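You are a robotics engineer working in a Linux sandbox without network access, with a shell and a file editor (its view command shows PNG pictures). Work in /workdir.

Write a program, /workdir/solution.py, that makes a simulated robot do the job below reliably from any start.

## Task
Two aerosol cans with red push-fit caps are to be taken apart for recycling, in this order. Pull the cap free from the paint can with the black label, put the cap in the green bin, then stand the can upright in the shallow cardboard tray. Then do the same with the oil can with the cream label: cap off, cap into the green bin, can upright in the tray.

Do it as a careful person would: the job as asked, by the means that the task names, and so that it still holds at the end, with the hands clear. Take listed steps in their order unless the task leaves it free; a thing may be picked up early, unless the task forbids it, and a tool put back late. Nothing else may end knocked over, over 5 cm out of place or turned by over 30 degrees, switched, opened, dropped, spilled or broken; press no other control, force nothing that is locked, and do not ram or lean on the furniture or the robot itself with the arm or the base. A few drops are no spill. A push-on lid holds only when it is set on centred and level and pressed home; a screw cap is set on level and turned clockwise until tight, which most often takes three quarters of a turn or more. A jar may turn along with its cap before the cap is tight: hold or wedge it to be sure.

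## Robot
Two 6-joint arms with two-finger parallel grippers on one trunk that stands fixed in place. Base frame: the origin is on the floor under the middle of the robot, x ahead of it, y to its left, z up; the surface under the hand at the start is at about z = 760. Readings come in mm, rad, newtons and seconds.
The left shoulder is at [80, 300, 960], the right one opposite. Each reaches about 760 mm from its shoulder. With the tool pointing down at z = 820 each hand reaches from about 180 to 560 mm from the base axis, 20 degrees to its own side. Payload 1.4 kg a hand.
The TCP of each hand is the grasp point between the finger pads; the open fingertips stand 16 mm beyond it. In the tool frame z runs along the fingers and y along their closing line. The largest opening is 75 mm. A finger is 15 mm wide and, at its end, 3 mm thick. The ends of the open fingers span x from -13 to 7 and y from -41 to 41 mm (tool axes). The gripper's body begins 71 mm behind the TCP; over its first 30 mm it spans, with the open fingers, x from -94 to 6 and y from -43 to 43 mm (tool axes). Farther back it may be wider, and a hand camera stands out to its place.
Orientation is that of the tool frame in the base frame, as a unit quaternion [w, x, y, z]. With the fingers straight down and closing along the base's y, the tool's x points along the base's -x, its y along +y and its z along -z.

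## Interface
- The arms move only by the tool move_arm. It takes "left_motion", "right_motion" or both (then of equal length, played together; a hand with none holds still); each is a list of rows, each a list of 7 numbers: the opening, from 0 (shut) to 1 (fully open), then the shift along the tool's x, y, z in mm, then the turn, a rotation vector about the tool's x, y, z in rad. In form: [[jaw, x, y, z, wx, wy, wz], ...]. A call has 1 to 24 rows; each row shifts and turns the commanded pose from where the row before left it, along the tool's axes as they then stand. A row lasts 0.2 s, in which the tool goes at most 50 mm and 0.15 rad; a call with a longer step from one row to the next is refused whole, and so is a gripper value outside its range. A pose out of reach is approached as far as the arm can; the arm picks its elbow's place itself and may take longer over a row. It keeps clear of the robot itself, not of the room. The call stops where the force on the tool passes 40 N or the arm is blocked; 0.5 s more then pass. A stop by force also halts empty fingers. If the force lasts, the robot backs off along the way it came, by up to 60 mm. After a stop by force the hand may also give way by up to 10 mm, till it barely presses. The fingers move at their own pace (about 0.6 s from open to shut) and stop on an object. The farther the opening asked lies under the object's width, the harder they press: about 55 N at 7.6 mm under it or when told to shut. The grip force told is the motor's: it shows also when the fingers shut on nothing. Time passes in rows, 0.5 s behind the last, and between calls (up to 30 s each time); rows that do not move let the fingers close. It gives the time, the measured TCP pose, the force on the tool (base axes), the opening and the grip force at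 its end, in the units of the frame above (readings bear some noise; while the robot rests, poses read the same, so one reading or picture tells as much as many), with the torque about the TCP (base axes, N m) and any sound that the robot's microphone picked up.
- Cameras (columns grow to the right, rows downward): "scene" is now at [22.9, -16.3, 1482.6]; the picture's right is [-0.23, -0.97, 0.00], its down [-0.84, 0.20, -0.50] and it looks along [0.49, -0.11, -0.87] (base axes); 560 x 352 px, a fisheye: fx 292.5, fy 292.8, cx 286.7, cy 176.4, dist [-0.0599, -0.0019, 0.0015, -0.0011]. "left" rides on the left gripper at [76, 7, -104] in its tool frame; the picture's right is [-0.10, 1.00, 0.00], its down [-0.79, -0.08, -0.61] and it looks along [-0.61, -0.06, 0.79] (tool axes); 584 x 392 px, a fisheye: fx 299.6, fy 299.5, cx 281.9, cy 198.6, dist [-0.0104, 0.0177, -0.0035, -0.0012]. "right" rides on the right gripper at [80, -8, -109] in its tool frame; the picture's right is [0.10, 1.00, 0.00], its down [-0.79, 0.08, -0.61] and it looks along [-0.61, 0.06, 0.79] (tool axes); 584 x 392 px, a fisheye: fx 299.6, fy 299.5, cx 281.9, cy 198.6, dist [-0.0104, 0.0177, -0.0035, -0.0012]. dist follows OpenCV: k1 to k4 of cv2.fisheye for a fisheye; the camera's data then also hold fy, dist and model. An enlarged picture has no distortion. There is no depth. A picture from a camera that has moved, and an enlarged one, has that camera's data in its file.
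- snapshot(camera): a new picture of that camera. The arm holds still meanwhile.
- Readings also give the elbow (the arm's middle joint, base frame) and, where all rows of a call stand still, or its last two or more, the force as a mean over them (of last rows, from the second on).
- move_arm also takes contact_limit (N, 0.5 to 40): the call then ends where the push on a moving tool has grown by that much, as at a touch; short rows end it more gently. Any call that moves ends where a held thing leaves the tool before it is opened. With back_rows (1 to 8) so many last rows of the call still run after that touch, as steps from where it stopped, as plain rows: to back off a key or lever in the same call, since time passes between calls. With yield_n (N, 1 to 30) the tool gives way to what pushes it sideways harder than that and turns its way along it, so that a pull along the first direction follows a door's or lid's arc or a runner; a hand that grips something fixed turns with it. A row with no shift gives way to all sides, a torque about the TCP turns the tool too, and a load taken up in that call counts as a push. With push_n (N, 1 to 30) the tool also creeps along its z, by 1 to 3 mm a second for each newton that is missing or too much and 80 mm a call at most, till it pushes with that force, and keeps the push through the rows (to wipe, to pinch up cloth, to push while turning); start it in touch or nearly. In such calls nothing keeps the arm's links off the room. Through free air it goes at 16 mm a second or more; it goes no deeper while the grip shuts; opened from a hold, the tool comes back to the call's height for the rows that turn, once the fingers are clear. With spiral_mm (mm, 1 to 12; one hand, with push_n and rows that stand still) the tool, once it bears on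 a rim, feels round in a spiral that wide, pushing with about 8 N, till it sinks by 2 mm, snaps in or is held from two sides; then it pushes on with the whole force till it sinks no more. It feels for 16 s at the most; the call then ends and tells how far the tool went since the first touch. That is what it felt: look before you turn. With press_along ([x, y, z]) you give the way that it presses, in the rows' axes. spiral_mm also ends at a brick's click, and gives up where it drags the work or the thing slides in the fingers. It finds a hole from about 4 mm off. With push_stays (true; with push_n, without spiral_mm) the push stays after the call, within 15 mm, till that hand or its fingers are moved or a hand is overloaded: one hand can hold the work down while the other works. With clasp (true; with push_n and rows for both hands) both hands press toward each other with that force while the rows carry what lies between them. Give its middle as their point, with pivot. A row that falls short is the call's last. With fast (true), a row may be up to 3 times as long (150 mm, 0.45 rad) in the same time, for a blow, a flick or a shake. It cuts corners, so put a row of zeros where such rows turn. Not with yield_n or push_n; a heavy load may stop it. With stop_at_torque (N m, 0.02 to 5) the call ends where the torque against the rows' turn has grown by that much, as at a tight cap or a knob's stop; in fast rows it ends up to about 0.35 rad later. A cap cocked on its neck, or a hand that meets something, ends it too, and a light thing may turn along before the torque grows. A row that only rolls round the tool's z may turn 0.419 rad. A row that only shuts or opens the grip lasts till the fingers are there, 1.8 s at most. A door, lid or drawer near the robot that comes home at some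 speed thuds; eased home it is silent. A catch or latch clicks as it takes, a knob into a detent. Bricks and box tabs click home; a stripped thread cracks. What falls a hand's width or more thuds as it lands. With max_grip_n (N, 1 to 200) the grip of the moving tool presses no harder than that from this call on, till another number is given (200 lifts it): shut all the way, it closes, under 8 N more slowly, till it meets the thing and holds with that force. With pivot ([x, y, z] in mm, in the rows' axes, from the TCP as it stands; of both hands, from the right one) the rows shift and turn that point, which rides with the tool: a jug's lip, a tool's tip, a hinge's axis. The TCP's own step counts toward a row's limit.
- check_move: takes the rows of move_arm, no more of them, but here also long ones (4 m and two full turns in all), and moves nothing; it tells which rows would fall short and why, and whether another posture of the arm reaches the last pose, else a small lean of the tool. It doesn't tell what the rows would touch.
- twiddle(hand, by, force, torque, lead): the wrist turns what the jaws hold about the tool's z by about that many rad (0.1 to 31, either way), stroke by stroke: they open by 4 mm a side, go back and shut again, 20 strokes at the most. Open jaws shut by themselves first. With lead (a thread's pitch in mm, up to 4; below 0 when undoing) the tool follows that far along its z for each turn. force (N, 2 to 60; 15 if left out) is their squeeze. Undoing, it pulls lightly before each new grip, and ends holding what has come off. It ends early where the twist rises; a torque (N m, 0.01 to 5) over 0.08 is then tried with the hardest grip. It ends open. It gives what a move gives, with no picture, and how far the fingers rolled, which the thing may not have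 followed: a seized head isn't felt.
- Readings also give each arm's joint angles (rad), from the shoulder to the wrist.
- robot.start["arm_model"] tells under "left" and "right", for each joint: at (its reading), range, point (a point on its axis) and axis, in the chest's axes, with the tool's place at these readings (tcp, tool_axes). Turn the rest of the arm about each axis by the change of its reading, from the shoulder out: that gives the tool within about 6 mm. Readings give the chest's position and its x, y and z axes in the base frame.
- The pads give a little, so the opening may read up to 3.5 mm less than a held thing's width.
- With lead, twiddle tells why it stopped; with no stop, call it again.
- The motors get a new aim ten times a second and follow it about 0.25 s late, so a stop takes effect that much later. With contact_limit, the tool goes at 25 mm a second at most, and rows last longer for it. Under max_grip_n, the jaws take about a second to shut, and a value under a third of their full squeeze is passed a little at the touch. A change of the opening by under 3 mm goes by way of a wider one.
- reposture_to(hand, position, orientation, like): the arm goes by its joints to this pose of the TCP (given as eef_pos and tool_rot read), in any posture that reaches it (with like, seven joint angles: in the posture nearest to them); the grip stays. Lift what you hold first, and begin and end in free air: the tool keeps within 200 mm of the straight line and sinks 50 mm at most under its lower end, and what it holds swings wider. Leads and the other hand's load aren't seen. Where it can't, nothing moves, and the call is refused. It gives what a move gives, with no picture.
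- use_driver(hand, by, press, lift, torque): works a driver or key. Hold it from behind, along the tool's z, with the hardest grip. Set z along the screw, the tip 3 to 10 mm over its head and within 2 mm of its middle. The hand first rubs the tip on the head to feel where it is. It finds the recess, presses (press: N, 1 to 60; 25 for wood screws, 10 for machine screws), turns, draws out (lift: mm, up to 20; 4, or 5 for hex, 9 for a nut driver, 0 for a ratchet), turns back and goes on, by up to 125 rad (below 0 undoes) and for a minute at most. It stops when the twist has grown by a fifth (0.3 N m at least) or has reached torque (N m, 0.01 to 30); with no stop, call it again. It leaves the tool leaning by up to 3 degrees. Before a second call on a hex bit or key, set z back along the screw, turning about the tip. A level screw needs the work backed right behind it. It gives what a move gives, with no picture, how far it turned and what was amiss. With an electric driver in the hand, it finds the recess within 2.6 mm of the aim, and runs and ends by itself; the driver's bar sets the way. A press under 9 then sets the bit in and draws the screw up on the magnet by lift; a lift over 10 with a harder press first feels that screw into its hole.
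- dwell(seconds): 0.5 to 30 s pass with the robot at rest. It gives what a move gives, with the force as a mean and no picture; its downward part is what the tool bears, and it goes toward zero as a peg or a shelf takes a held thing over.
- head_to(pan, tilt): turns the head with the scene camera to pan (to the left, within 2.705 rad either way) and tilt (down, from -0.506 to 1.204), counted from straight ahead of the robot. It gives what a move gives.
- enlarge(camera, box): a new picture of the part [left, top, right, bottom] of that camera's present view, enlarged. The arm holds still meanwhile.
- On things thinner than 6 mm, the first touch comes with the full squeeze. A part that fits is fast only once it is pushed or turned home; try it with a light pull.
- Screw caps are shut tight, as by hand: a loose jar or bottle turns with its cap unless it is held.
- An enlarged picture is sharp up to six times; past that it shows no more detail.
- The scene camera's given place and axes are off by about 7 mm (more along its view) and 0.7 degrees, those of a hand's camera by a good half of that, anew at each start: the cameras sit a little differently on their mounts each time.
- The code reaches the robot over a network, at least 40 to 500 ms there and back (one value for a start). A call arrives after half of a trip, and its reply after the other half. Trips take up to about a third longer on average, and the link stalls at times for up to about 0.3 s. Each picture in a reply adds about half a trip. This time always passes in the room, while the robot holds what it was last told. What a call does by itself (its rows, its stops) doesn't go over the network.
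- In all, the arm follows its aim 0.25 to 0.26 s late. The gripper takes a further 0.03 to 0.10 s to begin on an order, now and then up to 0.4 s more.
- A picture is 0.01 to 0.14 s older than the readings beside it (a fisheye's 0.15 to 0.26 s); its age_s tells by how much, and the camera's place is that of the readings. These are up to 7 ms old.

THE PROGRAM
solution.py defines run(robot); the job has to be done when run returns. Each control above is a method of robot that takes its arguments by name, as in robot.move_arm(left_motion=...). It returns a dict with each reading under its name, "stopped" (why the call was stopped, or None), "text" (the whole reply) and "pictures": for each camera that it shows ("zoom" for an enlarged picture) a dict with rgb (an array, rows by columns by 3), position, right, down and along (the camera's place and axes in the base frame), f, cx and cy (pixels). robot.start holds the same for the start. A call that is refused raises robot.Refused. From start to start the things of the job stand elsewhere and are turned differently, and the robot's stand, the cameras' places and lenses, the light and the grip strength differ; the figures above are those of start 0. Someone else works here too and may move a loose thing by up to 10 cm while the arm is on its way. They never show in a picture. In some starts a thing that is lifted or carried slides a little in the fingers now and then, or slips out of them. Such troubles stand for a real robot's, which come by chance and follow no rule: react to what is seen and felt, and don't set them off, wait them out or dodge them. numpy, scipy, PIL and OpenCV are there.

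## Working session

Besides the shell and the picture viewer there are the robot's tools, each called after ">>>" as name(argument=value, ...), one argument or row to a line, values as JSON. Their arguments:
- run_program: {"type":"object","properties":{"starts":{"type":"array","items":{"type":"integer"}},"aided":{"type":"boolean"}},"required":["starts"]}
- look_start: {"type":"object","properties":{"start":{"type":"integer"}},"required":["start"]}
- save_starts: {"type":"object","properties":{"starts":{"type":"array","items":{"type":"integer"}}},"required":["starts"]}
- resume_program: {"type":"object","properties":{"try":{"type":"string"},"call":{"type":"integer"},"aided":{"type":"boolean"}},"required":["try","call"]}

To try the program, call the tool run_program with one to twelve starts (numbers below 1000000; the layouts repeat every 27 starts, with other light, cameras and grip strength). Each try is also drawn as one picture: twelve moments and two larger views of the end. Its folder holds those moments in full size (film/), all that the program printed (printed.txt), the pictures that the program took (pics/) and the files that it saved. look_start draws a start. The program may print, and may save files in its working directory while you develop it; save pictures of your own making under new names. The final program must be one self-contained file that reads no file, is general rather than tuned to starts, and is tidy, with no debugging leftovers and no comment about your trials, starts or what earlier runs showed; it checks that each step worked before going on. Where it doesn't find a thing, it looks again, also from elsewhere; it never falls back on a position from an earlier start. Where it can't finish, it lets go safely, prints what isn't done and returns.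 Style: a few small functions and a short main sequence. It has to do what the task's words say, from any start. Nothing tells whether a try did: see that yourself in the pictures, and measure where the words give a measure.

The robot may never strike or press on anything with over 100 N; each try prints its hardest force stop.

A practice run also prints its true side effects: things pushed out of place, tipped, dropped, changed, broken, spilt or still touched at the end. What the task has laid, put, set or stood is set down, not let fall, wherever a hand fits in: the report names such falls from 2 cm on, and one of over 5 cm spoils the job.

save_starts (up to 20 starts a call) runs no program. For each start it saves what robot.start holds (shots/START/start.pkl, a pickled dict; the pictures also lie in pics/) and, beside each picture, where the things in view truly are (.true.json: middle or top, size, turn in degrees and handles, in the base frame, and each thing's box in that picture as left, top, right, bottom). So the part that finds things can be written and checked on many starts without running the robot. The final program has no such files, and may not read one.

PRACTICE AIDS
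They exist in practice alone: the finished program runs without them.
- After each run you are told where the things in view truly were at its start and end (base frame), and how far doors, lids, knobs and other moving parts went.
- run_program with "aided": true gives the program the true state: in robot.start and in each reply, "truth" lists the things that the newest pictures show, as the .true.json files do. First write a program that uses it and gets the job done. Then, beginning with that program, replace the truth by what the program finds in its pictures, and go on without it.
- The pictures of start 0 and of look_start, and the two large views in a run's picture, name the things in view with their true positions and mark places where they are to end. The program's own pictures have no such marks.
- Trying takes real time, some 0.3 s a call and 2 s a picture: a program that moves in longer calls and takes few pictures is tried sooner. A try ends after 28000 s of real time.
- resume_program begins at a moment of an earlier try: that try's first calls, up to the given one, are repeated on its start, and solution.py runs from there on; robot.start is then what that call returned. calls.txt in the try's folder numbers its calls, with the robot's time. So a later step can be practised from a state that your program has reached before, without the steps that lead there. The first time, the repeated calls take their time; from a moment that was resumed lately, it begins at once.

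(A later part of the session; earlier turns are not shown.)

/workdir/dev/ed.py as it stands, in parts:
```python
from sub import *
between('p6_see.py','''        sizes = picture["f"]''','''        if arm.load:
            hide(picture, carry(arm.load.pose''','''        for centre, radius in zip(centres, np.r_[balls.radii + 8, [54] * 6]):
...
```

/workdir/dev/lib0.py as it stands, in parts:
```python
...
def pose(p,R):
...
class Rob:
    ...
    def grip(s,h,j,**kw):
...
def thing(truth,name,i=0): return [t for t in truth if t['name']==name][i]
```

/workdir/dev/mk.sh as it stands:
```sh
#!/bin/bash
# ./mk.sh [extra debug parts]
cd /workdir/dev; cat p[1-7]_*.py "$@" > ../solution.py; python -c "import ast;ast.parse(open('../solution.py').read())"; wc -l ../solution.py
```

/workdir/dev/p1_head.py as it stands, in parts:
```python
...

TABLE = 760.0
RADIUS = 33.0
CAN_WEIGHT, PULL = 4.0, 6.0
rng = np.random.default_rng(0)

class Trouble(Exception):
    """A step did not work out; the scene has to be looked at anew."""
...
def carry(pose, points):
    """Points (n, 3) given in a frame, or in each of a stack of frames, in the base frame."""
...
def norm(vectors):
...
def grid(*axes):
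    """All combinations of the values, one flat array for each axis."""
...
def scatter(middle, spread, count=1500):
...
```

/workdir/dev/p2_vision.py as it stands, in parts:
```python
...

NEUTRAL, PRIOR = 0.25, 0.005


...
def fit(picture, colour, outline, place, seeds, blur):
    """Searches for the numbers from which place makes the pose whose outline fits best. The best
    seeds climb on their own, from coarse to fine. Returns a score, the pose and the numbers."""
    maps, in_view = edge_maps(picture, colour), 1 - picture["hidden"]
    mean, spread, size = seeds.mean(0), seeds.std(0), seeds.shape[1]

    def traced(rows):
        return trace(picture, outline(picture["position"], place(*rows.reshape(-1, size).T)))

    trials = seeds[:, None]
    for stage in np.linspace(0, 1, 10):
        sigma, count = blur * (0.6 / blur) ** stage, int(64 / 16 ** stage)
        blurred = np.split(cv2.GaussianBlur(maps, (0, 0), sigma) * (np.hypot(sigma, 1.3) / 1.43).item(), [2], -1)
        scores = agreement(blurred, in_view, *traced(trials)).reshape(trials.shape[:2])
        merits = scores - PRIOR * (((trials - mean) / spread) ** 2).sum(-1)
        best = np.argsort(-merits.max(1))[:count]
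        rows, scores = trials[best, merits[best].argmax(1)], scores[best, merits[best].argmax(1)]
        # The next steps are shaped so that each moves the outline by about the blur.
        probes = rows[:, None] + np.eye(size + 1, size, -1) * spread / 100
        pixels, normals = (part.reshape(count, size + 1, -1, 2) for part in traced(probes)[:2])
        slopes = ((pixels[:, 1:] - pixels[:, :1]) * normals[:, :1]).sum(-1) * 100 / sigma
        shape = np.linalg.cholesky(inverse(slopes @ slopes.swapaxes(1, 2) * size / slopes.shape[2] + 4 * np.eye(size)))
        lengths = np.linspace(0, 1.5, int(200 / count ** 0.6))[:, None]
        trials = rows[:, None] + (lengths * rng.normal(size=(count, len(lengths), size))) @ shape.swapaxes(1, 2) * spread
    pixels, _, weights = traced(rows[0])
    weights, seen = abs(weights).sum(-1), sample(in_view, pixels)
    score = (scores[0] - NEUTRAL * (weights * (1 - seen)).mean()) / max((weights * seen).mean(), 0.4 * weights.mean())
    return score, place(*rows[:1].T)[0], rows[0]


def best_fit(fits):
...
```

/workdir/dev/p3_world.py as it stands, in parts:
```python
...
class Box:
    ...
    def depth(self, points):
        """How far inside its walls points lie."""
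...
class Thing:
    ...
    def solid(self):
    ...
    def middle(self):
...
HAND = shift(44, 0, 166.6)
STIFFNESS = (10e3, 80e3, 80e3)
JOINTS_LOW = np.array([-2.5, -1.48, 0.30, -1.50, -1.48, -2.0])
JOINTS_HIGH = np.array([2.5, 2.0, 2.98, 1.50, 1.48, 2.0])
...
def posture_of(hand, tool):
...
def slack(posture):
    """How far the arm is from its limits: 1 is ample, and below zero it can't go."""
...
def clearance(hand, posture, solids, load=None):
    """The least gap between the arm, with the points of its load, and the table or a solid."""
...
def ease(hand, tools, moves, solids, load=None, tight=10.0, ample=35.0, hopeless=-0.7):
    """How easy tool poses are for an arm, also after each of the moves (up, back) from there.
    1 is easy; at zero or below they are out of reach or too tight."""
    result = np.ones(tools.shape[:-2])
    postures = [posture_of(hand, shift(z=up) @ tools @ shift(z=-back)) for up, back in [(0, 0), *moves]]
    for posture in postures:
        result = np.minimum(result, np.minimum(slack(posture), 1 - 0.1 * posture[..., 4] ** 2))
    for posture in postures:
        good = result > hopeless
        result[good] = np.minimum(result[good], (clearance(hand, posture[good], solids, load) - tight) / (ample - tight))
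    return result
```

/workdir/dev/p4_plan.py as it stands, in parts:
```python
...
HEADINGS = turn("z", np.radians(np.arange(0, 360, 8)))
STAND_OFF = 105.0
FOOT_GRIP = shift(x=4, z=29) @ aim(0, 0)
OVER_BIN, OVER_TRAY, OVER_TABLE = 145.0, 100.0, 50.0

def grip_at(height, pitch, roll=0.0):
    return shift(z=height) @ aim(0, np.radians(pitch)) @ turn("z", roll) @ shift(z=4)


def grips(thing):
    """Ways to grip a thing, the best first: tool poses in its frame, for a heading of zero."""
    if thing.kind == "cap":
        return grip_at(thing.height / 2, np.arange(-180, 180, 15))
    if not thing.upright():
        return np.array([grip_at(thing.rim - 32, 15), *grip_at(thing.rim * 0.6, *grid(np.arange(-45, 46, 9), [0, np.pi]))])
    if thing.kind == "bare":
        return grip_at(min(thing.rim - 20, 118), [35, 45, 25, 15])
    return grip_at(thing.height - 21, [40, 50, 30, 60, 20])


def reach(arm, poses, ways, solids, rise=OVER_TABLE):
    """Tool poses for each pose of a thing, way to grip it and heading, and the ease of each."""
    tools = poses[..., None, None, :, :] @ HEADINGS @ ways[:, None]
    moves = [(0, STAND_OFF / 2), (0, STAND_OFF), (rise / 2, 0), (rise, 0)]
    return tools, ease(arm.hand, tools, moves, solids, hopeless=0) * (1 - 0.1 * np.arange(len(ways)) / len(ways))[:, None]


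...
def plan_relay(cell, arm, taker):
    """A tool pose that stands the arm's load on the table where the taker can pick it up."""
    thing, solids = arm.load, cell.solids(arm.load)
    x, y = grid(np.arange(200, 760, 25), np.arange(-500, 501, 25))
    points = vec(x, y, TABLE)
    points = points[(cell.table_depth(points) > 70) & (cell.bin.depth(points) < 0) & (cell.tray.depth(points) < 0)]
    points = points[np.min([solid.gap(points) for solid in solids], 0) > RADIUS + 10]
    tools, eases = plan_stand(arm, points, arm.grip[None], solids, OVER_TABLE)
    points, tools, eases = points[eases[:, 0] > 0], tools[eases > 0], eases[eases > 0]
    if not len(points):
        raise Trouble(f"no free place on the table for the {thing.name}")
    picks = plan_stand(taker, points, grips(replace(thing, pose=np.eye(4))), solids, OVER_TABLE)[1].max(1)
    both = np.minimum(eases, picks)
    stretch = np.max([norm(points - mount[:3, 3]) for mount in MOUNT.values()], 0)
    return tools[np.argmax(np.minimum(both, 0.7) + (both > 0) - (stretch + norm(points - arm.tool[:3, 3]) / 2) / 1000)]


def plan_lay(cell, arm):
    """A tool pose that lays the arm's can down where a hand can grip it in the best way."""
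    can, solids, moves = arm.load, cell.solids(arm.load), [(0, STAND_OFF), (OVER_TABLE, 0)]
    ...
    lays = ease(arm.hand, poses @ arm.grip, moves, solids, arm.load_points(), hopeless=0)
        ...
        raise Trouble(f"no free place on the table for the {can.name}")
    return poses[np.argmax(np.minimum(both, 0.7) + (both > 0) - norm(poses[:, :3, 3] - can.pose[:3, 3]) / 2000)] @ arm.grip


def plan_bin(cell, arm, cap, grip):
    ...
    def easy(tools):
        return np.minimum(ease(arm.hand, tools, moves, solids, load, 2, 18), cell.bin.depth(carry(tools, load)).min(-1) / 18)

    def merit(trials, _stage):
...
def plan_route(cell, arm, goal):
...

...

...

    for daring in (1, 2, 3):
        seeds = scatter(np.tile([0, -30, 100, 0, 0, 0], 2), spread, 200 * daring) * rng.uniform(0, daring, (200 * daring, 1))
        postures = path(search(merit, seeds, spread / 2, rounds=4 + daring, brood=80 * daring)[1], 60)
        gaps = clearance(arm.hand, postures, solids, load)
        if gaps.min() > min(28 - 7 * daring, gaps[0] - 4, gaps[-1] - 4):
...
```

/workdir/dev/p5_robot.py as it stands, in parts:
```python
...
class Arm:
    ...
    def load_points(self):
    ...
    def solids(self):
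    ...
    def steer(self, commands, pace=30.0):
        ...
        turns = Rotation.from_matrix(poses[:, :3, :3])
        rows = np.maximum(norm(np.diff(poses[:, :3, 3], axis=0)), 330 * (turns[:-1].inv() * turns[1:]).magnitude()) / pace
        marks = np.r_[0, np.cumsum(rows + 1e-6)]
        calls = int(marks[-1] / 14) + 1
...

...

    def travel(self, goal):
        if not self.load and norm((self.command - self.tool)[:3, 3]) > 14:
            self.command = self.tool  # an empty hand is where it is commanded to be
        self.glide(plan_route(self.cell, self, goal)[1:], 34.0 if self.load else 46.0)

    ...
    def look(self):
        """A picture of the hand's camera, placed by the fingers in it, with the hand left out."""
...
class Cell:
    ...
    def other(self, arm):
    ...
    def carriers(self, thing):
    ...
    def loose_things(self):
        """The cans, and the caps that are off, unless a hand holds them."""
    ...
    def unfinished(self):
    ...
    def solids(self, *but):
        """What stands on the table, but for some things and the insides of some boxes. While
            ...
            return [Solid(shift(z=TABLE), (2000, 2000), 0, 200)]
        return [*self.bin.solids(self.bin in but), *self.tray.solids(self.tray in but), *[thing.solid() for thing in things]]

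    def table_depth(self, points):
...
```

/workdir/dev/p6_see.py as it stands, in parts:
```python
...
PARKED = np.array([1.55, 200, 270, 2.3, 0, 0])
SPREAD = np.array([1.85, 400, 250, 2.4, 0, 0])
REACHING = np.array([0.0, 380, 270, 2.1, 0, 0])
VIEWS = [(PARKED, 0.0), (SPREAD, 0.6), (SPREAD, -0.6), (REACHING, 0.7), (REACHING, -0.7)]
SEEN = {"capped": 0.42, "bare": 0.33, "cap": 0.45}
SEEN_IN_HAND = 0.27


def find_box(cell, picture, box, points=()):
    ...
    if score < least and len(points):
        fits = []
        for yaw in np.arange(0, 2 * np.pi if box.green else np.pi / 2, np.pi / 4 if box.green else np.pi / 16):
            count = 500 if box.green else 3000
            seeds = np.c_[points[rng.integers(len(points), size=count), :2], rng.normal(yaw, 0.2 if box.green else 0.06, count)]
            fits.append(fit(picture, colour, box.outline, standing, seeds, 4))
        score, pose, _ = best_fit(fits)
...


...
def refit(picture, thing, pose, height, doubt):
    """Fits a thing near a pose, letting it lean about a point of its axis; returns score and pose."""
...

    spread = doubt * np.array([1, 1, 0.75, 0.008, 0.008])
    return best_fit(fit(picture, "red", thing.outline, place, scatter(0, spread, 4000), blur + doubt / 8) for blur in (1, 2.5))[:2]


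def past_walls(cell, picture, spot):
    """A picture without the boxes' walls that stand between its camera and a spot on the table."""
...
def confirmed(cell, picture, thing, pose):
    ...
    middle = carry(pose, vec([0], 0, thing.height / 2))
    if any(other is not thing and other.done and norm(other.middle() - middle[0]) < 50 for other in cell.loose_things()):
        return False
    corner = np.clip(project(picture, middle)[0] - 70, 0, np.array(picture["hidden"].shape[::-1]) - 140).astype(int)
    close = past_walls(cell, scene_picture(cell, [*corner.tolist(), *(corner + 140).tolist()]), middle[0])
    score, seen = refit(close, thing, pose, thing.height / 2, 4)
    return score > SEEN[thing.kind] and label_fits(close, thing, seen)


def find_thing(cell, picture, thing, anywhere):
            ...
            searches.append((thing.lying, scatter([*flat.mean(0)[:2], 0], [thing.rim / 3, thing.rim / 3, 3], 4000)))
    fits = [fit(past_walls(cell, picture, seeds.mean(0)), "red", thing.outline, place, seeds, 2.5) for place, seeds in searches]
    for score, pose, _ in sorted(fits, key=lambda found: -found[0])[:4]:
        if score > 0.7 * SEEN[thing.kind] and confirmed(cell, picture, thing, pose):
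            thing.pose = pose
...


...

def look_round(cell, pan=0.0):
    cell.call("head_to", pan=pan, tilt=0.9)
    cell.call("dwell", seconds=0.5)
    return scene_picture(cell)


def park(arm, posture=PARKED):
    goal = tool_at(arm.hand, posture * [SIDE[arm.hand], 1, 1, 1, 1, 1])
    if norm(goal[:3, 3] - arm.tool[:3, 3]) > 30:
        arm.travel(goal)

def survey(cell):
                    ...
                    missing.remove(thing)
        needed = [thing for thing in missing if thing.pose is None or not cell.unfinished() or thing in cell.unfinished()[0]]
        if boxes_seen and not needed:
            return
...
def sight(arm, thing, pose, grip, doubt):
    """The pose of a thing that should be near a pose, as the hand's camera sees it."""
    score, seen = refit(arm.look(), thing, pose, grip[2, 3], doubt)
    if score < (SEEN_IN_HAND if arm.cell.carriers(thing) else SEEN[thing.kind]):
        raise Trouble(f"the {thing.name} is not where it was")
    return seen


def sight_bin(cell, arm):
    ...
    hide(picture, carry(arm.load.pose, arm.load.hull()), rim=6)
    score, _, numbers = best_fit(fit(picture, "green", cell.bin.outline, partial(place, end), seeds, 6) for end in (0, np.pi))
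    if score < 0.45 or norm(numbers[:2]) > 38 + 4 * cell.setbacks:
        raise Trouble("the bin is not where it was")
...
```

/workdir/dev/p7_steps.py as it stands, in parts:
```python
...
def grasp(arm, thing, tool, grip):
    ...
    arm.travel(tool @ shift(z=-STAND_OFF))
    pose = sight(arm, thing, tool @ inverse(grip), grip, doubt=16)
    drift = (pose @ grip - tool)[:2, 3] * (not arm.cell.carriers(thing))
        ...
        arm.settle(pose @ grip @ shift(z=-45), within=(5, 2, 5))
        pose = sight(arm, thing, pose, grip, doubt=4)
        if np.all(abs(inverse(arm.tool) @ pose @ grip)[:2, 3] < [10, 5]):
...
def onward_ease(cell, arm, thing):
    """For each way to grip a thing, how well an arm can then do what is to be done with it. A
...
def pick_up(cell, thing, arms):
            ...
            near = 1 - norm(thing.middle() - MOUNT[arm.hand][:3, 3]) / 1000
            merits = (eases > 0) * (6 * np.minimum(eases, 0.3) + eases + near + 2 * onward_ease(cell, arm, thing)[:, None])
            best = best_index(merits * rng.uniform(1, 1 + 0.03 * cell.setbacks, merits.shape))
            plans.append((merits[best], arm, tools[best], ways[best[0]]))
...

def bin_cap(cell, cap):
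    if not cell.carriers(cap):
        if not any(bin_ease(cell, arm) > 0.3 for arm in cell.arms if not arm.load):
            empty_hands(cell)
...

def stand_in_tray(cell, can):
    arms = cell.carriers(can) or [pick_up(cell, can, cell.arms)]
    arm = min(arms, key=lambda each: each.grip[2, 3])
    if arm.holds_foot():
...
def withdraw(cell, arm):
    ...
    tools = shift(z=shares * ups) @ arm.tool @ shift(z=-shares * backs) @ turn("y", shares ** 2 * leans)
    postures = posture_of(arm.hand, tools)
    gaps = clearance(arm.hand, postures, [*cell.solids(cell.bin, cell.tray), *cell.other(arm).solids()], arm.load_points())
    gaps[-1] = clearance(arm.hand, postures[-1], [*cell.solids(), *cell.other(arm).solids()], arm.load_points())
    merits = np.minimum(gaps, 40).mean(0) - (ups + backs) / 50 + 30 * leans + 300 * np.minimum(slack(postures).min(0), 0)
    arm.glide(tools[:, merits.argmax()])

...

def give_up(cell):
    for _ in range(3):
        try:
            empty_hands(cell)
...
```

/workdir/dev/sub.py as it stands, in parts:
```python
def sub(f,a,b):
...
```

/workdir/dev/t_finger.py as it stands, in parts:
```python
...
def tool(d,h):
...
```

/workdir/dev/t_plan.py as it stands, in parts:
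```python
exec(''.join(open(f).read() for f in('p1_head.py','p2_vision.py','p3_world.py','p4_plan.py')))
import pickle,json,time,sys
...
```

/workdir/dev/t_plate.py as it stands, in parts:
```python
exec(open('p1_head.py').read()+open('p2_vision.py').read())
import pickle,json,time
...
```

```bash
cd /workdir/dev && mkdir -p bak26 && cp p[1-7]*.py bak26/ && cat > ed_tidy.py <<'E'
from sub import *
sub('p2_vision.py','''        lengths = np.linspace(0, 1.5, int(200 / count ** 0.6))[:, None]
        trials = rows[:, None] + (lengths * rng.normal(size=(count, len(lengths), size))) @ shape.swapaxes(1, 2) * spread
''','''        lengths = np.linspace(0, 1.5, int(200 / count ** 0.6))[:, None]
        steps = lengths * rng.normal(size=(count, len(lengths), size))
        trials = rows[:, None] + steps @ shape.swapaxes(1, 2) * spread
''')
sub('p3_world.py','''        result[good] = np.minimum(result[good], (clearance(hand, posture[good], solids, load) - tight) / (ample - tight))
''','''        gaps = clearance(hand, posture[good], solids, load)
        result[good] = np.minimum(result[good], (gaps - tight) / (ample - tight))
''')
sub('p4_plan.py','''        return np.array([grip_at(thing.rim - 32, 15), *grip_at(thing.rim * 0.6, *grid(np.arange(-45, 46, 9), [0, np.pi]))])
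''','''        across = grip_at(thing.rim * 0.6, *grid(np.arange(-45, 46, 9), [0, np.pi]))
        return np.array([grip_at(thing.rim - 32, 15), *across])
''')
sub('p4_plan.py','''    return tools, ease(arm.hand, tools, moves, solids, hopeless=0) * (1 - 0.1 * np.arange(len(ways)) / len(ways))[:, None]
''','''    liking = 1 - 0.1 * np.arange(len(ways)) / len(ways)
    return tools, ease(arm.hand, tools, moves, solids, hopeless=0) * liking[:, None]
''')
sub('p4_plan.py','''    return poses[np.argmax(np.minimum(both, 0.7) + (both > 0) - norm(poses[:, :3, 3] - can.pose[:3, 3]) / 2000)] @ arm.grip
''','''    merits = np.minimum(both, 0.7) + (both > 0) - norm(poses[:, :3, 3] - can.pose[:3, 3]) / 2000
    return poses[merits.argmax()] @ arm.grip
''')
sub('p4_plan.py','''    return tools[np.argmax(np.minimum(both, 0.7) + (both > 0) - (stretch + norm(points - arm.tool[:3, 3]) / 2) / 1000)]
''','''    merits = np.minimum(both, 0.7) + (both > 0) - (stretch + norm(points - arm.tool[:3, 3]) / 2) / 1000
    return tools[merits.argmax()]
''')
sub('p4_plan.py','''        return np.minimum(ease(arm.hand, tools, moves, solids, load, 2, 18), cell.bin.depth(carry(tools, load)).min(-1) / 18)
''','''        inside = cell.bin.depth(carry(tools, load)).min(-1)
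        return np.minimum(ease(arm.hand, tools, moves, solids, load, tight=2, ample=18), inside / 18)
''')
sub('p4_plan.py','''        seeds = scatter(np.tile([0, -30, 100, 0, 0, 0], 2), spread, 200 * daring) * rng.uniform(0, daring, (200 * daring, 1))
''','''        seeds = scatter(np.tile([0, -30, 100, 0, 0, 0], 2), spread, 200 * daring)
        seeds *= rng.uniform(0, daring, (len(seeds), 1))
''')
sub('p5_robot.py','''        rows = np.maximum(norm(np.diff(poses[:, :3, 3], axis=0)), 330 * (turns[:-1].inv() * turns[1:]).magnitude()) / pace
''','''        angles = (turns[:-1].inv() * turns[1:]).magnitude()
        rows = np.maximum(norm(np.diff(poses[:, :3, 3], axis=0)), 330 * angles) / pace
''')
sub('p5_robot.py','''        return [*self.bin.solids(self.bin in but), *self.tray.solids(self.tray in but), *[thing.solid() for thing in things]]
''','''        return [*self.bin.solids(hollow=self.bin in but), *self.tray.solids(hollow=self.tray in but),
                *[thing.solid() for thing in things]]
''')
sub('p6_see.py','''        fits = []
        for yaw in np.arange(0, 2 * np.pi if box.green else np.pi / 2, np.pi / 4 if box.green else np.pi / 16):
            count = 500 if box.green else 3000
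            seeds = np.c_[points[rng.integers(len(points), size=count), :2], rng.normal(yaw, 0.2 if box.green else 0.06, count)]
''','''        period, doubt, count = (2 * np.pi, 0.2, 500) if box.green else (np.pi / 2, 0.06, 3000)
        fits = []
        for yaw in np.arange(8) * period / 8:
            seeds = np.c_[points[rng.integers(len(points), size=count), :2], rng.normal(yaw, doubt, count)]
''')
sub('p6_see.py','''    return best_fit(fit(picture, "red", thing.outline, place, scatter(0, spread, 4000), blur + doubt / 8) for blur in (1, 2.5))[:2]
''','''    fits = [fit(picture, "red", thing.outline, place, scatter(0, spread, 4000), blur + doubt / 8) for blur in (1, 2.5)]
    return best_fit(fits)[:2]
''')
sub('p6_see.py','''    if any(other is not thing and other.done and norm(other.middle() - middle[0]) < 50 for other in cell.loose_things()):
''','''    others = [other for other in cell.loose_things() if other.done and other is not thing]
    if any(norm(other.middle() - middle[0]) < 50 for other in others):
''')
sub('p6_see.py','''    fits = [fit(past_walls(cell, picture, seeds.mean(0)), "red", thing.outline, place, seeds, 2.5) for place, seeds in searches]
''','''    fits = [fit(past_walls(cell, picture, seeds.mean(0)), "red", thing.outline, place, seeds, 2.5)
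            for place, seeds in searches]
''')
sub('p6_see.py','''        needed = [thing for thing in missing if thing.pose is None or not cell.unfinished() or thing in cell.unfinished()[0]]
''','''        jobs = cell.unfinished()
        needed = [thing for thing in missing if thing.pose is None or not jobs or thing in jobs[0]]
''')
sub('p6_see.py','''    score, _, numbers = best_fit(fit(picture, "green", cell.bin.outline, partial(place, end), seeds, 6) for end in (0, np.pi))
''','''    fits = [fit(picture, "green", cell.bin.outline, partial(place, end), seeds, 6) for end in (0, np.pi)]
    score, _, numbers = best_fit(fits)
''')
sub('p6_see.py','''    """The pose of a thing that should be near a pose, as the hand's camera sees it."""
    score, seen = refit(arm.look(), thing, pose, grip[2, 3], doubt)
    if score < (SEEN_IN_HAND if arm.cell.carriers(thing) else SEEN[thing.kind]):
        raise Trouble(f"the {thing.name} is not where it was")
    return seen
''','''    """The pose of a thing that should be within doubt of a pose, as the hand's camera sees it."""
    picture = arm.look()
    for spread in (doubt, WIDE_DOUBT):
        score, seen = refit(picture, thing, pose, grip[2, 3], spread)
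        if score >= (SEEN_IN_HAND if arm.cell.carriers(thing) else SEEN[thing.kind]):
            return seen
    raise Trouble(f"the {thing.name} is not where it was")
''')
sub('p6_see.py','''SEEN = {"capped": 0.42, "bare": 0.33, "cap": 0.45}
SEEN_IN_HAND = 0.27
''','''SEEN = {"capped": 0.42, "bare": 0.33, "cap": 0.45}  # the least scores of a fit
SEEN_IN_HAND = 0.27
NARROW_DOUBT, WIDE_DOUBT = 4.0, 16.0
''')
sub('p6_see.py','''refit(close, thing, pose, thing.height / 2, 4)''','''refit(close, thing, pose, thing.height / 2, NARROW_DOUBT)''')
sub('p6_see.py','''VIEWS = [(PARKED, 0.0), (SPREAD, 0.6), (SPREAD, -0.6), (REACHING, 0.7), (REACHING, -0.7)]
''','''VIEWS = [(PARKED, 0.0), (SPREAD, 0.6), (SPREAD, -0.6), (REACHING, 0.7), (REACHING, -0.7)]  # the arms, the head's pan
''')
sub('p7_steps.py','grip, doubt=16)','grip, WIDE_DOUBT)')
sub('p7_steps.py','grip, doubt=4)','grip, NARROW_DOUBT)')
sub('p7_steps.py','''            merits = (eases > 0) * (6 * np.minimum(eases, 0.3) + eases + near + 2 * onward_ease(cell, arm, thing)[:, None])
''','''            onward = onward_ease(cell, arm, thing)[:, None]
            merits = (eases > 0) * (6 * np.minimum(eases, 0.3) + eases + near + 2 * onward)
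''')
sub('p7_steps.py','''    postures = posture_of(arm.hand, tools)
    gaps = clearance(arm.hand, postures, [*cell.solids(cell.bin, cell.tray), *cell.other(arm).solids()], arm.load_points())
    gaps[-1] = clearance(arm.hand, postures[-1], [*cell.solids(), *cell.other(arm).solids()], arm.load_points())
    merits = np.minimum(gaps, 40).mean(0) - (ups + backs) / 50 + 30 * leans + 300 * np.minimum(slack(postures).min(0), 0)
''','''    postures, other, load = posture_of(arm.hand, tools), cell.other(arm).solids(), arm.load_points()
    gaps = clearance(arm.hand, postures, [*cell.solids(cell.bin, cell.tray), *other], load)
    gaps[-1] = clearance(arm.hand, postures[-1], [*cell.solids(), *other], load)
    strain = -np.minimum(slack(postures).min(0), 0)
    merits = np.minimum(gaps, 40).mean(0) - (ups + backs) / 50 + 30 * leans - 300 * strain
''')
# a few words for the constants and the functions that have none
sub('p1_head.py','''TABLE = 760.0
RADIUS = 33.0
CAN_WEIGHT, PULL = 4.0, 6.0
''','''TABLE = 760.0  # the height of its top
RADIUS = 33.0  # of the cans and their caps
CAN_WEIGHT, PULL = 4.0, 6.0  # newtons that an arm is braced for
''')
sub('p2_vision.py','''NEUTRAL, PRIOR = 0.25, 0.005
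''','''NEUTRAL = 0.25  # the score of an edge that is out of view
PRIOR = 0.005  # how strongly a fit keeps to its seeds
''')
sub('p3_world.py','''STIFFNESS = (10e3, 80e3, 80e3)
''','''STIFFNESS = (10e3, 80e3, 80e3)  # N mm a rad: wrist, elbow, shoulder
''')
sub('p4_plan.py','''STAND_OFF = 105.0
''','''STAND_OFF = 105.0  # how far from its grip a hand begins to come up to a thing
''')
sub('p4_plan.py','''def grip_at(height, pitch, roll=0.0):
''','''def grip_at(height, pitch, roll=0.0):
    """A tool pose in a thing's frame, at a height on its axis; pitch is in degrees."""
''')
sub('p5_robot.py','''    def travel(self, goal):
''','''    def travel(self, goal):
        """Takes the tool to a pose by a clear way."""
''')
sub('p6_see.py','''def look_round(cell, pan=0.0):
''','''def look_round(cell, pan=0.0):
    """Turns the head toward the table and takes a picture."""
''')
sub('p6_see.py','''def park(arm, posture=PARKED):
''','''def park(arm, posture=PARKED):
    """Takes an empty hand out of the way; the posture is given for the left arm."""
''')
sub('p7_steps.py','''def bin_cap(cell, cap):
''','''def bin_cap(cell, cap):
    """Takes a cap that is off to the bin, or to the hand that reaches the bin."""
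''')
sub('p7_steps.py','''def stand_in_tray(cell, can):
''','''def stand_in_tray(cell, can):
    """Takes a bare can to the tray, or to the hand that reaches the tray."""
''')
sub('p7_steps.py','''def give_up(cell):
''','''def give_up(cell):
    """Puts down what the hands hold and tells what is not done."""
''')
E
python ed_tidy.py && ./mk.sh && awk 'length>120{print FILENAME":"FNR": "$0}' p[1-7]*.py; python unused.py | grep -v "name _"; grep -n -i -E "start [0-9]|trial|debug|open\(|truth|earlier|pickle" ../solution.py
```

```text
1421 ../solution.py
long fit 29
long round_outline 31
long plan_meeting 25
long plan_route 29
long survey 24
unused def __init__
unused def __init__
141 functions
92:    trials = seeds
94:        merits = np.concatenate([merit(part, stage) for part in np.array_split(trials, 1 + len(trials) // 1500)])
95:        elite = trials[np.argsort(-merits)[:int(brood * (0.12 - 0.1 * stage))]]
98:        trials = np.vstack([elite, first + noise + (second - third) * rng.uniform(0, 0.7, (brood, 1))])
213:    trials = seeds[:, None]
217:        scores = agreement(blurred, in_view, *traced(trials)).reshape(trials.shape[:2])
218:        merits = scores - PRIOR * (((trials - mean) / spread) ** 2).sum(-1)
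220:        rows, scores = trials[best, merits[best].argmax(1)], scores[best, merits[best].argmax(1)]
228:        trials = rows[:, None] + steps @ shape.swapaxes(1, 2) * spread
650:    def merit(trials, _stage):
651:        value = easy(place(*trials.T))
652:        return value + (value > 0) * (1 + first * np.minimum(abs(trials[:, 0]), 55) / 120)
676:    def merit(trials, _stage):
677:        held, taken = place(*trials.T)
684:        cost = peril(cell, trials[:, :3]) + norm(trials[:, :3] - can.pose[:3, 3]) / 2000 + 0.15 * trials[:, 5] ** 2
700:    def merit(trials, _stage):
701:        tools = place(*trials.T)
703:        cost = peril(cell, trials[:, :3]) + norm(tools[:, :3, 3] - arm.tool[:3, 3]) / 1000
```

```bash
cd /workdir/dev && sed -i 's/\btrials\b/guesses/g' p[1-7]*.py && ./mk.sh && awk 'length>120{print FILENAME":"FNR": "$0}' p[1-7]*.py; export OMP_NUM_THREADS=1 OPENBLAS_NUM_THREADS=1; (timeout 400 python t_fake.py 3 4 | tail -4) & (timeout 400 python t_fake.py 5 7 | tail -4); wait; tail -22 ../solution.py
```

```text
1421 ../solution.py
5 42s rows 1019 worst 0.02  |pick r40 ml-0/z910/t5/td93 bin r64 x-55 sl4.4 mr35/z908/t3/td102 stand r35 sl1.8 in87  |pick r20 ml-0/z910/t4/td208 bin r68 x32 sl4.3 mr15/z922/t0/td199 stand r15 sl0.9 in67 !ok
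7 41s rows 983 worst 0.53 yaw 270  |pick l20 mr-0/z912/t2/td153 bin l64 x54 sl3.9 ml35/z908/t3/td151 stand l35 sl1.9 in87  |pick l40 mr-0/z910/t3/td115 bin l69 x-35 sl3.4 ml25/z908/t3/td110 stand l25 sl1.4 in86 !ok
3 41s rows 1022 worst 0.08  |pick r20 ml-0/z952/t6/td99 bin r64 x51 sl4.4 mr35/z953/t0/td109 stand r35 sl1.6 in86  |pick l50 mr-0/z912/t1/td114 bin l65 x-46 sl1.4 ml15/z931/t7/td288 stand l15 sl1.4 in66 !ok
4 42s rows 984 worst 0.52 yaw 271  |pick r40 ml-0/z912/t2/td123 bin r67 x-37 sl1.7 mr25/z979/t5/td343 stand r25 sl1.7 in66  |pick l40 mr-0/z957/t0/td79 bin l69 x51 sl4.6 ml35/z902/t5/td231 stand l35 sl2.0 in66 !ok
    for _ in range(3):
        try:
            empty_hands(cell)
        except Trouble as trouble:
            print(trouble)
    undone = [f"the {thing.name} is not in the {box.name}" for job in cell.jobs
              for thing, box in zip(job, (cell.tray, cell.bin)) if not thing.done]
    print("Not done:", ", ".join(undone) or "the cans could not be checked in the tray")


def run(robot):
    cell = Cell(robot)
    for _ in range(12):
        try:
            take_stock(cell)
            if not cell.unfinished():
                return print("Both caps are in the bin and both cans stand in the tray.")
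            recycle(cell, *cell.unfinished()[0])
        except Trouble as trouble:
            print(trouble)
            cell.setbacks += 1
    return give_up(cell)
```

>>> run_program(
  starts=[1080,1083,1084,1085,1087,1088,1089,1090,1091,1092,1093,1095],
  aided=false,
)

```text
start 1080: the program ran to its end; ended at 575 s after 204 calls; force stops 0; side effects: none; picture: runs/027_start1080/film.png
truly, at the start (base frame, mm): spray can middle [431.0, -304.0, 849.0], turned -13.0 degrees; lid middle [431.0, -304.0, 933.0], turned -13.0 degrees; bin green top [442.0, -6.0, 764.0], turned 174.0 degrees; small cardboard tray middle [792.0, -72.0, 796.0], turned -76.0 degrees; penetrating oil can middle [443.0, 337.0, 841.0], turned -128.0 degrees; lid middle [443.0, 337.0, 913.0], turned -128.0 degrees; parts bin middle [442.0, -6.0, 822.0], turned 174.0 degrees
truly, at the end (base frame, mm): spray can middle [673.0, -223.0, 853.0], turned -42.0 degrees; lid middle [414.0, 58.0, 790.0], turned -62.0 degrees; bin green top [442.0, -6.0, 764.0], turned 174.0 degrees; small cardboard tray middle [792.0, -72.0, 796.0], turned -76.0 degrees; penetrating oil can middle [676.0, 28.0, 845.0], turned -140.0 degrees; lid middle [403.0, -37.0, 787.0], turned -142.0 degrees
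the oil can slipped out of the left hand
Both caps are in the bin and both cans stand in the tray.

start 1083: the program ran to its end; ended at 481 s after 183 calls; force stops 0; side effects: none; picture: runs/027_start1083/film.png
truly, at the start (base frame, mm): spray can middle [490.0, -426.0, 849.0], turned 175.0 degrees; lid middle [490.0, -426.0, 933.0], turned 175.0 degrees; bin green top [359.0, -134.0, 764.0], turned 161.0 degrees; small cardboard tray middle [776.0, -143.0, 796.0], turned -10.0 degrees; penetrating oil can middle [461.0, 182.0, 841.0], turned 43.0 degrees; lid middle [461.0, 182.0, 913.0], turned 43.0 degrees; parts bin middle [359.0, -134.0, 822.0], turned 161.0 degrees
truly, at the end (base frame, mm): spray can middle [669.0, -222.0, 853.0], turned -161.0 degrees; lid middle [351.0, -68.0, 790.0], turned 145.0 degrees; bin green top [359.0, -134.0, 764.0], turned 161.0 degrees; small cardboard tray middle [776.0, -143.0, 796.0], turned -10.0 degrees; penetrating oil can middle [685.0, 1.0, 845.0], turned 35.0 degrees; lid middle [312.0, -159.0, 787.0], turned 51.0 degrees
Both caps are in the bin and both cans stand in the tray.

start 1084: the program ran to its end; ended at 423 s after 184 calls; force stops 0; side effects: none; picture: runs/027_start1084/film.png
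truly, at the start (base frame, mm): spray can middle [374.0, -166.0, 849.0], turned -25.0 degrees; lid middle [374.0, -166.0, 933.0], turned -25.0 degrees; bin green top [390.0, 113.0, 764.0], turned 180.0 degrees; small cardboard tray middle [750.0, 100.0, 796.0], turned -90.0 degrees; penetrating oil can middle [502.0, 309.0, 841.0], turned -168.0 degrees; lid middle [502.0, 309.0, 913.0], turned -168.0 degrees; parts bin middle [390.0, 113.0, 822.0], turned 180.0 degrees
truly, at the end (base frame, mm): spray can middle [651.0, -46.0, 853.0], turned -38.0 degrees; lid middle [358.0, 175.0, 790.0], turned -83.0 degrees; bin green top [391.0, 114.0, 764.0], turned 180.0 degrees; small cardboard tray middle [750.0, 100.0, 796.0], turned -90.0 degrees; penetrating oil can middle [645.0, 208.0, 845.0], turned 164.0 degrees; lid middle [361.0, 81.0, 787.0], turned -165.0 degrees
Both caps are in the bin and both cans stand in the tray.

start 1085: the program ran to its end; ended at 432 s after 189 calls; force stops 0; side effects: none; picture: runs/027_start1085/film.png
truly, at the start (base frame, mm): spray can middle [491.0, -541.0, 849.0], turned 62.0 degrees; lid middle [491.0, -541.0, 933.0], turned 62.0 degrees; bin green top [416.0, -173.0, 764.0], turned -5.0 degrees; small cardboard tray middle [781.0, -177.0, 796.0], turned 170.0 degrees; penetrating oil can middle [541.0, 153.0, 841.0], turned -36.0 degrees; lid middle [541.0, 153.0, 913.0], turned -36.0 degrees
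truly, at the end (base frame, mm): spray can middle [661.0, -247.0, 853.0], turned 92.0 degrees; lid middle [387.0, -107.0, 790.0], turned 73.0 degrees; bin green top [418.0, -172.0, 764.0], turned -5.0 degrees; small cardboard tray middle [781.0, -177.0, 796.0], turned 170.0 degrees; penetrating oil can middle [672.0, -69.0, 845.0], turned -107.0 degrees; lid middle [384.0, -192.0, 787.0], turned -73.0 degrees
Both caps are in the bin and both cans stand in the tray.

start 1087: the program ran to its end; ended at 547 s after 213 calls; force stops 0; side effects: none; picture: runs/027_start1087/film.png
truly, at the start (base frame, mm): spray can middle [680.0, 139.0, 849.0], turned -73.0 degrees; lid middle [680.0, 139.0, 933.0], turned -73.0 degrees; bin green top [400.0, 307.0, 764.0], turned 45.0 degrees; small cardboard tray middle [656.0, 536.0, 796.0], turned -57.0 degrees; penetrating oil can middle [206.0, 566.0, 841.0], turned -3.0 degrees; lid middle [206.0, 566.0, 913.0], turned -3.0 degrees; parts bin middle [400.0, 307.0, 822.0], turned 45.0 degrees
truly, at the end (base frame, mm): spray can middle [624.0, 619.0, 853.0], turned -15.0 degrees; lid middle [336.0, 331.0, 803.0], turned -40.0 degrees; small cardboard tray middle [656.0, 536.0, 796.0], turned -57.0 degrees; penetrating oil can middle [676.0, 486.0, 845.0], turned -60.0 degrees; lid middle [405.0, 252.0, 787.0], turned -50.0 degrees
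the paint can has been moved
the tray is not where it was
Both caps are in the bin and both cans stand in the tray.

start 1088: the program ran to its end; ended at 755 s after 312 calls; force stops 0; side effects: spray paint/cap is still touched; picture: runs/027_start1088/film.png
truly, at the start (base frame, mm): spray can middle [308.0, -563.0, 849.0], turned -50.0 degrees; lid middle [308.0, -563.0, 933.0], turned -50.0 degrees; bin green top [369.0, -222.0, 764.0], turned 18.0 degrees; small cardboard tray middle [777.0, -393.0, 796.0], turned 87.0 degrees; penetrating oil can middle [458.0, 12.0, 841.0], turned -121.0 degrees; lid middle [458.0, 12.0, 913.0], turned -121.0 degrees; parts bin middle [369.0, -222.0, 822.0], turned 18.0 degrees
truly, at the end (base frame, mm): spray can middle [312.0, -571.0, 849.0], turned -49.0 degrees; lid middle [349.0, -8.0, 896.0], turned 15.0 degrees; small cardboard tray middle [777.0, -393.0, 796.0], turned 87.0 degrees; penetrating oil can middle [458.0, 12.0, 841.0], turned -121.0 degrees; lid middle [458.0, 12.0, 913.0], turned -121.0 degrees; parts bin middle [369.0, -222.0, 822.0], turned 18.0 degrees
the paint can slipped out of the right hand
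the paint can is not where it was
can't find the bin or the tray
can't find the bin or the tray
the paint can did not come to rest where it should
the paint can is not where it was
can't find the bin or the tray
can't find the bin or the tray
can't find the bin or the tray
the paint can did not come to rest where it should
the paint can is not where it was
can't find the bin or the tray
the paint can did not come to rest where it should
the paint can did not come to rest where it should
the paint can did not come to rest where it should
Not done: the paint can is not in the tray, the paint can's cap is not in the green bin, the oil can is not in the tray, the oil can's cap is not in the green bin

start 1089: the program ran to its end; ended at 484 s after 190 calls; force stops 0; side effects: none; picture: runs/027_start1089/film.png
truly, at the start (base frame, mm): spray can middle [487.0, -458.0, 849.0], turned 40.0 degrees; lid middle [487.0, -458.0, 933.0], turned 40.0 degrees; bin green top [405.0, -114.0, 764.0], turned 171.0 degrees; small cardboard tray middle [761.0, -85.0, 796.0], turned -88.0 degrees; penetrating oil can middle [387.0, 106.0, 841.0], turned 171.0 degrees; lid middle [387.0, 106.0, 913.0], turned 171.0 degrees; parts bin middle [405.0, -114.0, 822.0], turned 171.0 degrees
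truly, at the end (base frame, mm): spray can middle [646.0, -204.0, 853.0], turned 41.0 degrees; lid middle [382.0, -50.0, 790.0], turned 21.0 degrees; bin green top [407.0, -113.0, 764.0], turned 170.0 degrees; small cardboard tray middle [761.0, -85.0, 796.0], turned -88.0 degrees; penetrating oil can middle [639.0, 37.0, 845.0], turned -148.0 degrees; lid middle [363.0, -151.0, 787.0], turned -156.0 degrees
Both caps are in the bin and both cans stand in the tray.

start 1090: the program ran to its end; ended at 429 s after 178 calls; force stops 0; side effects: none; picture: runs/027_start1090/film.png
truly, at the start (base frame, mm): spray can middle [395.0, -459.0, 849.0], turned 36.0 degrees; lid middle [395.0, -459.0, 933.0], turned 36.0 degrees; bin green top [380.0, -239.0, 764.0], turned 178.0 degrees; small cardboard tray middle [710.0, -39.0, 796.0], turned -5.0 degrees; penetrating oil can middle [425.0, 55.0, 841.0], turned -41.0 degrees; lid middle [425.0, 55.0, 913.0], turned -41.0 degrees; parts bin middle [380.0, -239.0, 822.0], turned 178.0 degrees
truly, at the end (base frame, mm): spray can middle [593.0, -126.0, 853.0], turned 7.0 degrees; lid middle [350.0, -178.0, 790.0], turned 54.0 degrees; bin green top [384.0, -237.0, 764.0], turned 178.0 degrees; small cardboard tray middle [710.0, -39.0, 796.0], turned -5.0 degrees; penetrating oil can middle [597.0, -12.0, 845.0], turned -109.0 degrees; lid middle [347.0, -276.0, 787.0], turned -87.0 degrees
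Both caps are in the bin and both cans stand in the tray.

start 1091: the program ran to its end; ended at 498 s after 196 calls; force stops 0; side effects: none; picture: runs/027_start1091/film.png
truly, at the start (base frame, mm): spray can middle [364.0, -223.0, 849.0], turned 25.0 degrees; lid middle [364.0, -223.0, 933.0], turned 25.0 degrees; bin green top [390.0, 133.0, 764.0], turned 9.0 degrees; small cardboard tray middle [754.0, 19.0, 796.0], turned 73.0 degrees; penetrating oil can middle [501.0, 397.0, 841.0], turned 19.0 degrees; lid middle [501.0, 397.0, 913.0], turned 19.0 degrees; parts bin middle [390.0, 133.0, 822.0], turned 9.0 degrees
truly, at the end (base frame, mm): spray can middle [614.0, -65.0, 853.0], turned 79.0 degrees; lid middle [351.0, 207.0, 790.0], turned -1.0 degrees; bin green top [390.0, 133.0, 764.0], turned 9.0 degrees; small cardboard tray middle [754.0, 19.0, 796.0], turned 73.0 degrees; penetrating oil can middle [656.0, 158.0, 845.0], turned 28.0 degrees; lid middle [358.0, 109.0, 787.0], turned 53.0 degrees
the tray is not where it was
Both caps are in the bin and both cans stand in the tray.

start 1092: the program ran to its end; ended at 432 s after 186 calls; force stops 0; side effects: none; picture: runs/027_start1092/film.png
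truly, at the start (base frame, mm): spray can middle [536.0, -138.0, 849.0], turned -110.0 degrees; lid middle [536.0, -138.0, 933.0], turned -110.0 degrees; bin green top [420.0, 88.0, 764.0], turned -19.0 degrees; small cardboard tray middle [740.0, 163.0, 796.0], turned -90.0 degrees; penetrating oil can middle [459.0, 427.0, 841.0], turned -97.0 degrees; lid middle [459.0, 427.0, 913.0], turned -97.0 degrees; parts bin middle [420.0, 88.0, 822.0], turned -19.0 degrees
truly, at the end (base frame, mm): spray can middle [656.0, 268.0, 853.0], turned -69.0 degrees; lid middle [447.0, 150.0, 797.0], turned -129.0 degrees; small cardboard tray middle [740.0, 163.0, 796.0], turned -90.0 degrees; penetrating oil can middle [608.0, 159.0, 845.0], turned -142.0 degrees; lid middle [375.0, 68.0, 787.0], turned -133.0 degrees
Both caps are in the bin and both cans stand in the tray.

start 1093: the program ran to its end; ended at 444 s after 187 calls; force stops 0; side effects: none; picture: runs/027_start1093/film.png
truly, at the start (base frame, mm): spray can middle [414.0, -401.0, 849.0], turned -39.0 degrees; lid middle [414.0, -401.0, 933.0], turned -39.0 degrees; small cardboard tray middle [802.0, -152.0, 796.0], turned -91.0 degrees; penetrating oil can middle [498.0, 199.0, 841.0], turned -100.0 degrees; lid middle [498.0, 199.0, 913.0], turned -100.0 degrees; parts bin middle [435.0, -121.0, 822.0], turned 169.0 degrees
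truly, at the end (base frame, mm): spray can middle [699.0, -241.0, 853.0], turned -9.0 degrees; lid middle [451.0, -76.0, 796.0], turned -127.0 degrees; bin green top [436.0, -121.0, 764.0], turned 169.0 degrees; small cardboard tray middle [802.0, -152.0, 796.0], turned -91.0 degrees; penetrating oil can middle [684.0, -29.0, 845.0], turned -109.0 degrees; lid middle [392.0, -162.0, 787.0], turned -78.0 degrees
Both caps are in the bin and both cans stand in the tray.

start 1095: the program ran to its end; ended at 428 s after 184 calls; force stops 0; side effects: none; picture: runs/027_start1095/film.png
truly, at the start (base frame, mm): spray can middle [411.0, -249.0, 849.0], turned 47.0 degrees; lid middle [411.0, -249.0, 933.0], turned 47.0 degrees; bin green top [378.0, 50.0, 764.0], turned 0.0 degrees; small cardboard tray middle [706.0, -16.0, 796.0], turned 101.0 degrees; penetrating oil can middle [428.0, 333.0, 841.0], turned -9.0 degrees; lid middle [428.0, 333.0, 913.0], turned -9.0 degrees; parts bin middle [378.0, 50.0, 822.0], turned 0.0 degrees
truly, at the end (base frame, mm): spray can middle [615.0, -137.0, 853.0], turned 38.0 degrees; lid middle [347.0, 108.0, 790.0], turned 38.0 degrees; bin green top [380.0, 53.0, 764.0], turned 0.0 degrees; small cardboard tray middle [706.0, -16.0, 796.0], turned 101.0 degrees; penetrating oil can middle [578.0, 77.0, 845.0], turned -69.0 degrees; lid middle [344.0, 19.0, 787.0], turned -25.0 degrees
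Both caps are in the bin and both cans stand in the tray.
```

View /workdir/runs/027_start1088/film.png

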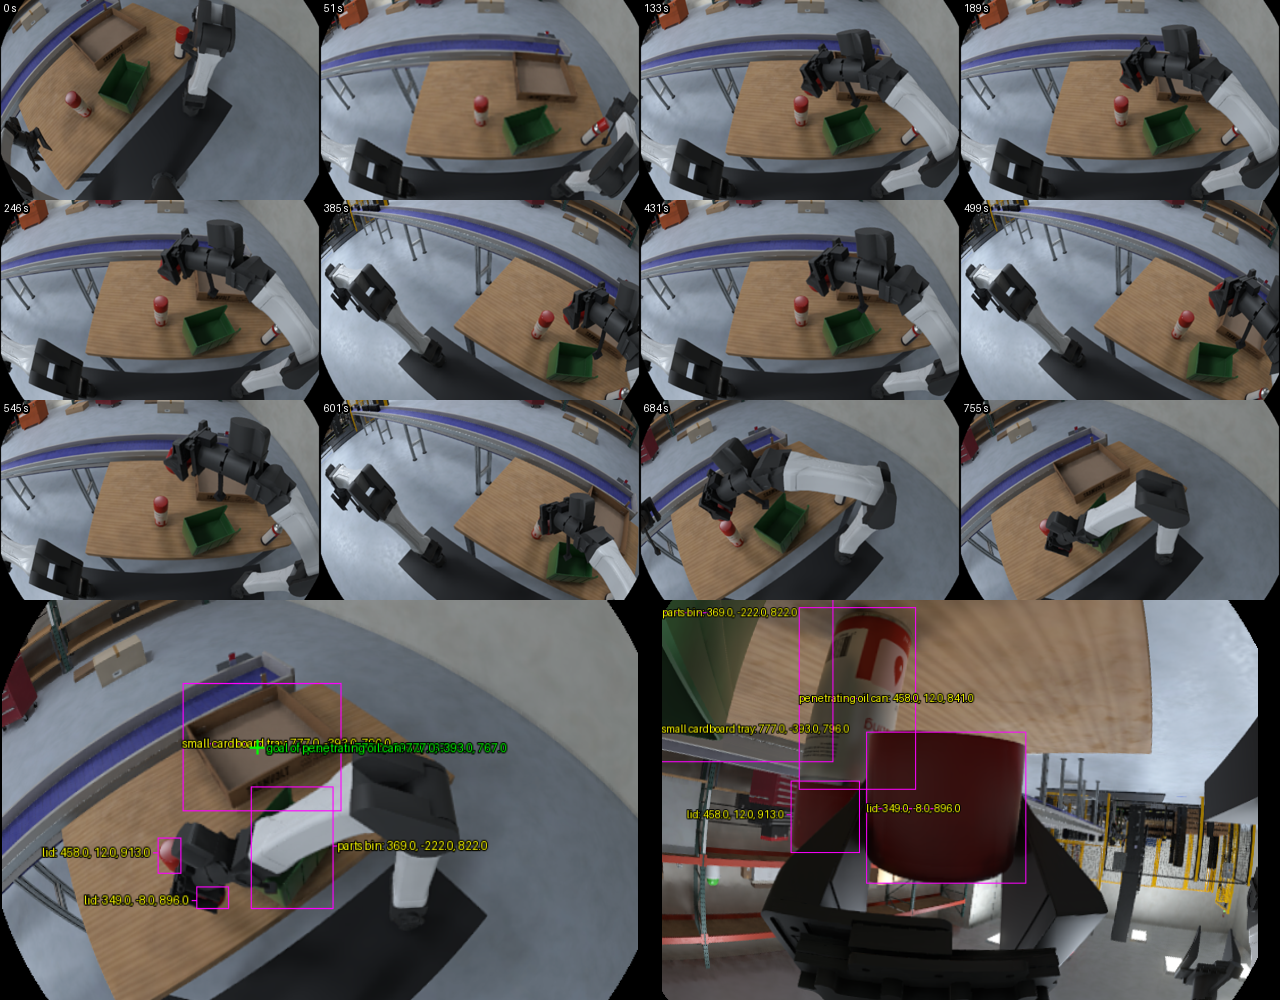

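```bash
cd /workdir/runs/027_start1088 && ls . pics | head -60 | tr '\n' ' '; echo; head -75 calls.txt | cut -c1-200
```

```text
.: calls.txt film film.png pics printed.txt solution.py  pics: 000_left.json 000_left.png 000_right.json 000_right.png 000_scene.json 000_scene.png 011_scene.json 011_scene.png 012_zoom.json 012_zoom.png 014_zoom.json 014_zoom.png 017_right.json 017_right.png 019_right.json 019_right.png 036_scene.json 036_scene.png 037_zoom.json 037_zoom.png 038_zoom.json 038_zoom.png 041_right.json 041_right.png 043_right.json 043_right.png 057_left.json 057_left.png 060_left.json 060_left.png 070_scene.json 070_scene.png 071_zoom.json 071_zoom.png 076_scene.json 076_scene.png 079_scene.json 079_scene.png 085_scene.json 085_scene.png 088_scene.json 088_scene.png 096_scene.json 096_scene.png 097_zoom.json 097_zoom.png 102_scene.json 102_scene.png 105_scene.json 105_scene.png 111_scene.json 
1 1.6 s dwell
2 5.0 s move_arm
3 7.9 s move_arm
4 13.3 s move_arm
5 18.8 s move_arm
6 20.5 s head_to
7 21.6 s dwell
8 21.7 s snapshot
9 27.6 s enlarge
10 29.1 s enlarge
11 36.7 s move_arm
12 36.9 s snapshot
13 40.5 s move_arm
14 40.6 s snapshot
15 43.1 s move_arm
16 44.5 s move_arm
17 46.3 s move_arm
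18 47.8 s move_arm
19 50.7 s move_arm
20 52.3 s dwell
21 53.8 s move_arm
22 55.0 s move_arm
23 58.2 s move_arm
24 62.1 s move_arm
25 63.2 s head_to
26 64.3 s dwell
27 64.4 s snapshot
28 65.4 s enlarge
29 66.6 s enlarge
30 74.8 s move_arm
31 74.9 s snapshot
32 79.7 s move_arm
33 79.8 s snapshot
34 82.7 s move_arm
35 84.5 s move_arm
36 85.9 s move_arm
37 87.5 s move_arm
38 89.7 s move_arm
39 96.1 s move_arm
40 100.3 s move_arm
41 105.6 s move_arm
42 110.0 s move_arm
43 110.1 s snapshot
44 113.9 s move_arm
45 114.0 s snapshot
46 117.3 s dwell
47 119.7 s move_arm
48 121.3 s move_arm
49 126.6 s move_arm
50 131.1 s move_arm
51 132.2 s head_to
52 133.3 s dwell
53 133.4 s snapshot
54 136.8 s enlarge
55 141.2 s move_arm
56 142.7 s head_to
57 143.8 s dwell
58 143.9 s snapshot
59 149.1 s head_to
60 150.2 s dwell
61 150.3 s snapshot
62 158.7 s move_arm
63 162.7 s move_arm
64 164.7 s head_to
65 165.8 s dwell
66 165.9 s snapshot
67 171.3 s head_to
68 172.4 s dwell
69 172.5 s snapshot
70 177.5 s dwell
71 178.9 s move_arm
72 180.6 s move_arm
73 186.5 s move_arm
74 188.1 s head_to
75 189.2 s dwell
```

```bash
cd /workdir/runs/027_start1088/pics && python - <<'E'
import cv2,numpy as np
n=['019_right','037_zoom','041_right','043_right','057_left','060_left']
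ims=[cv2.resize(cv2.imread(k+'.png'),(584,392)) for k in n]
for im,k in zip(ims,n): cv2.putText(im,k,(5,20),0,.7,(0,255,0),2)
cv2.imwrite('/workdir/pics/a.png',np.vstack([np.hstack(ims[:3]),np.hstack(ims[3:])]))
E
```

```text
(no output)
```

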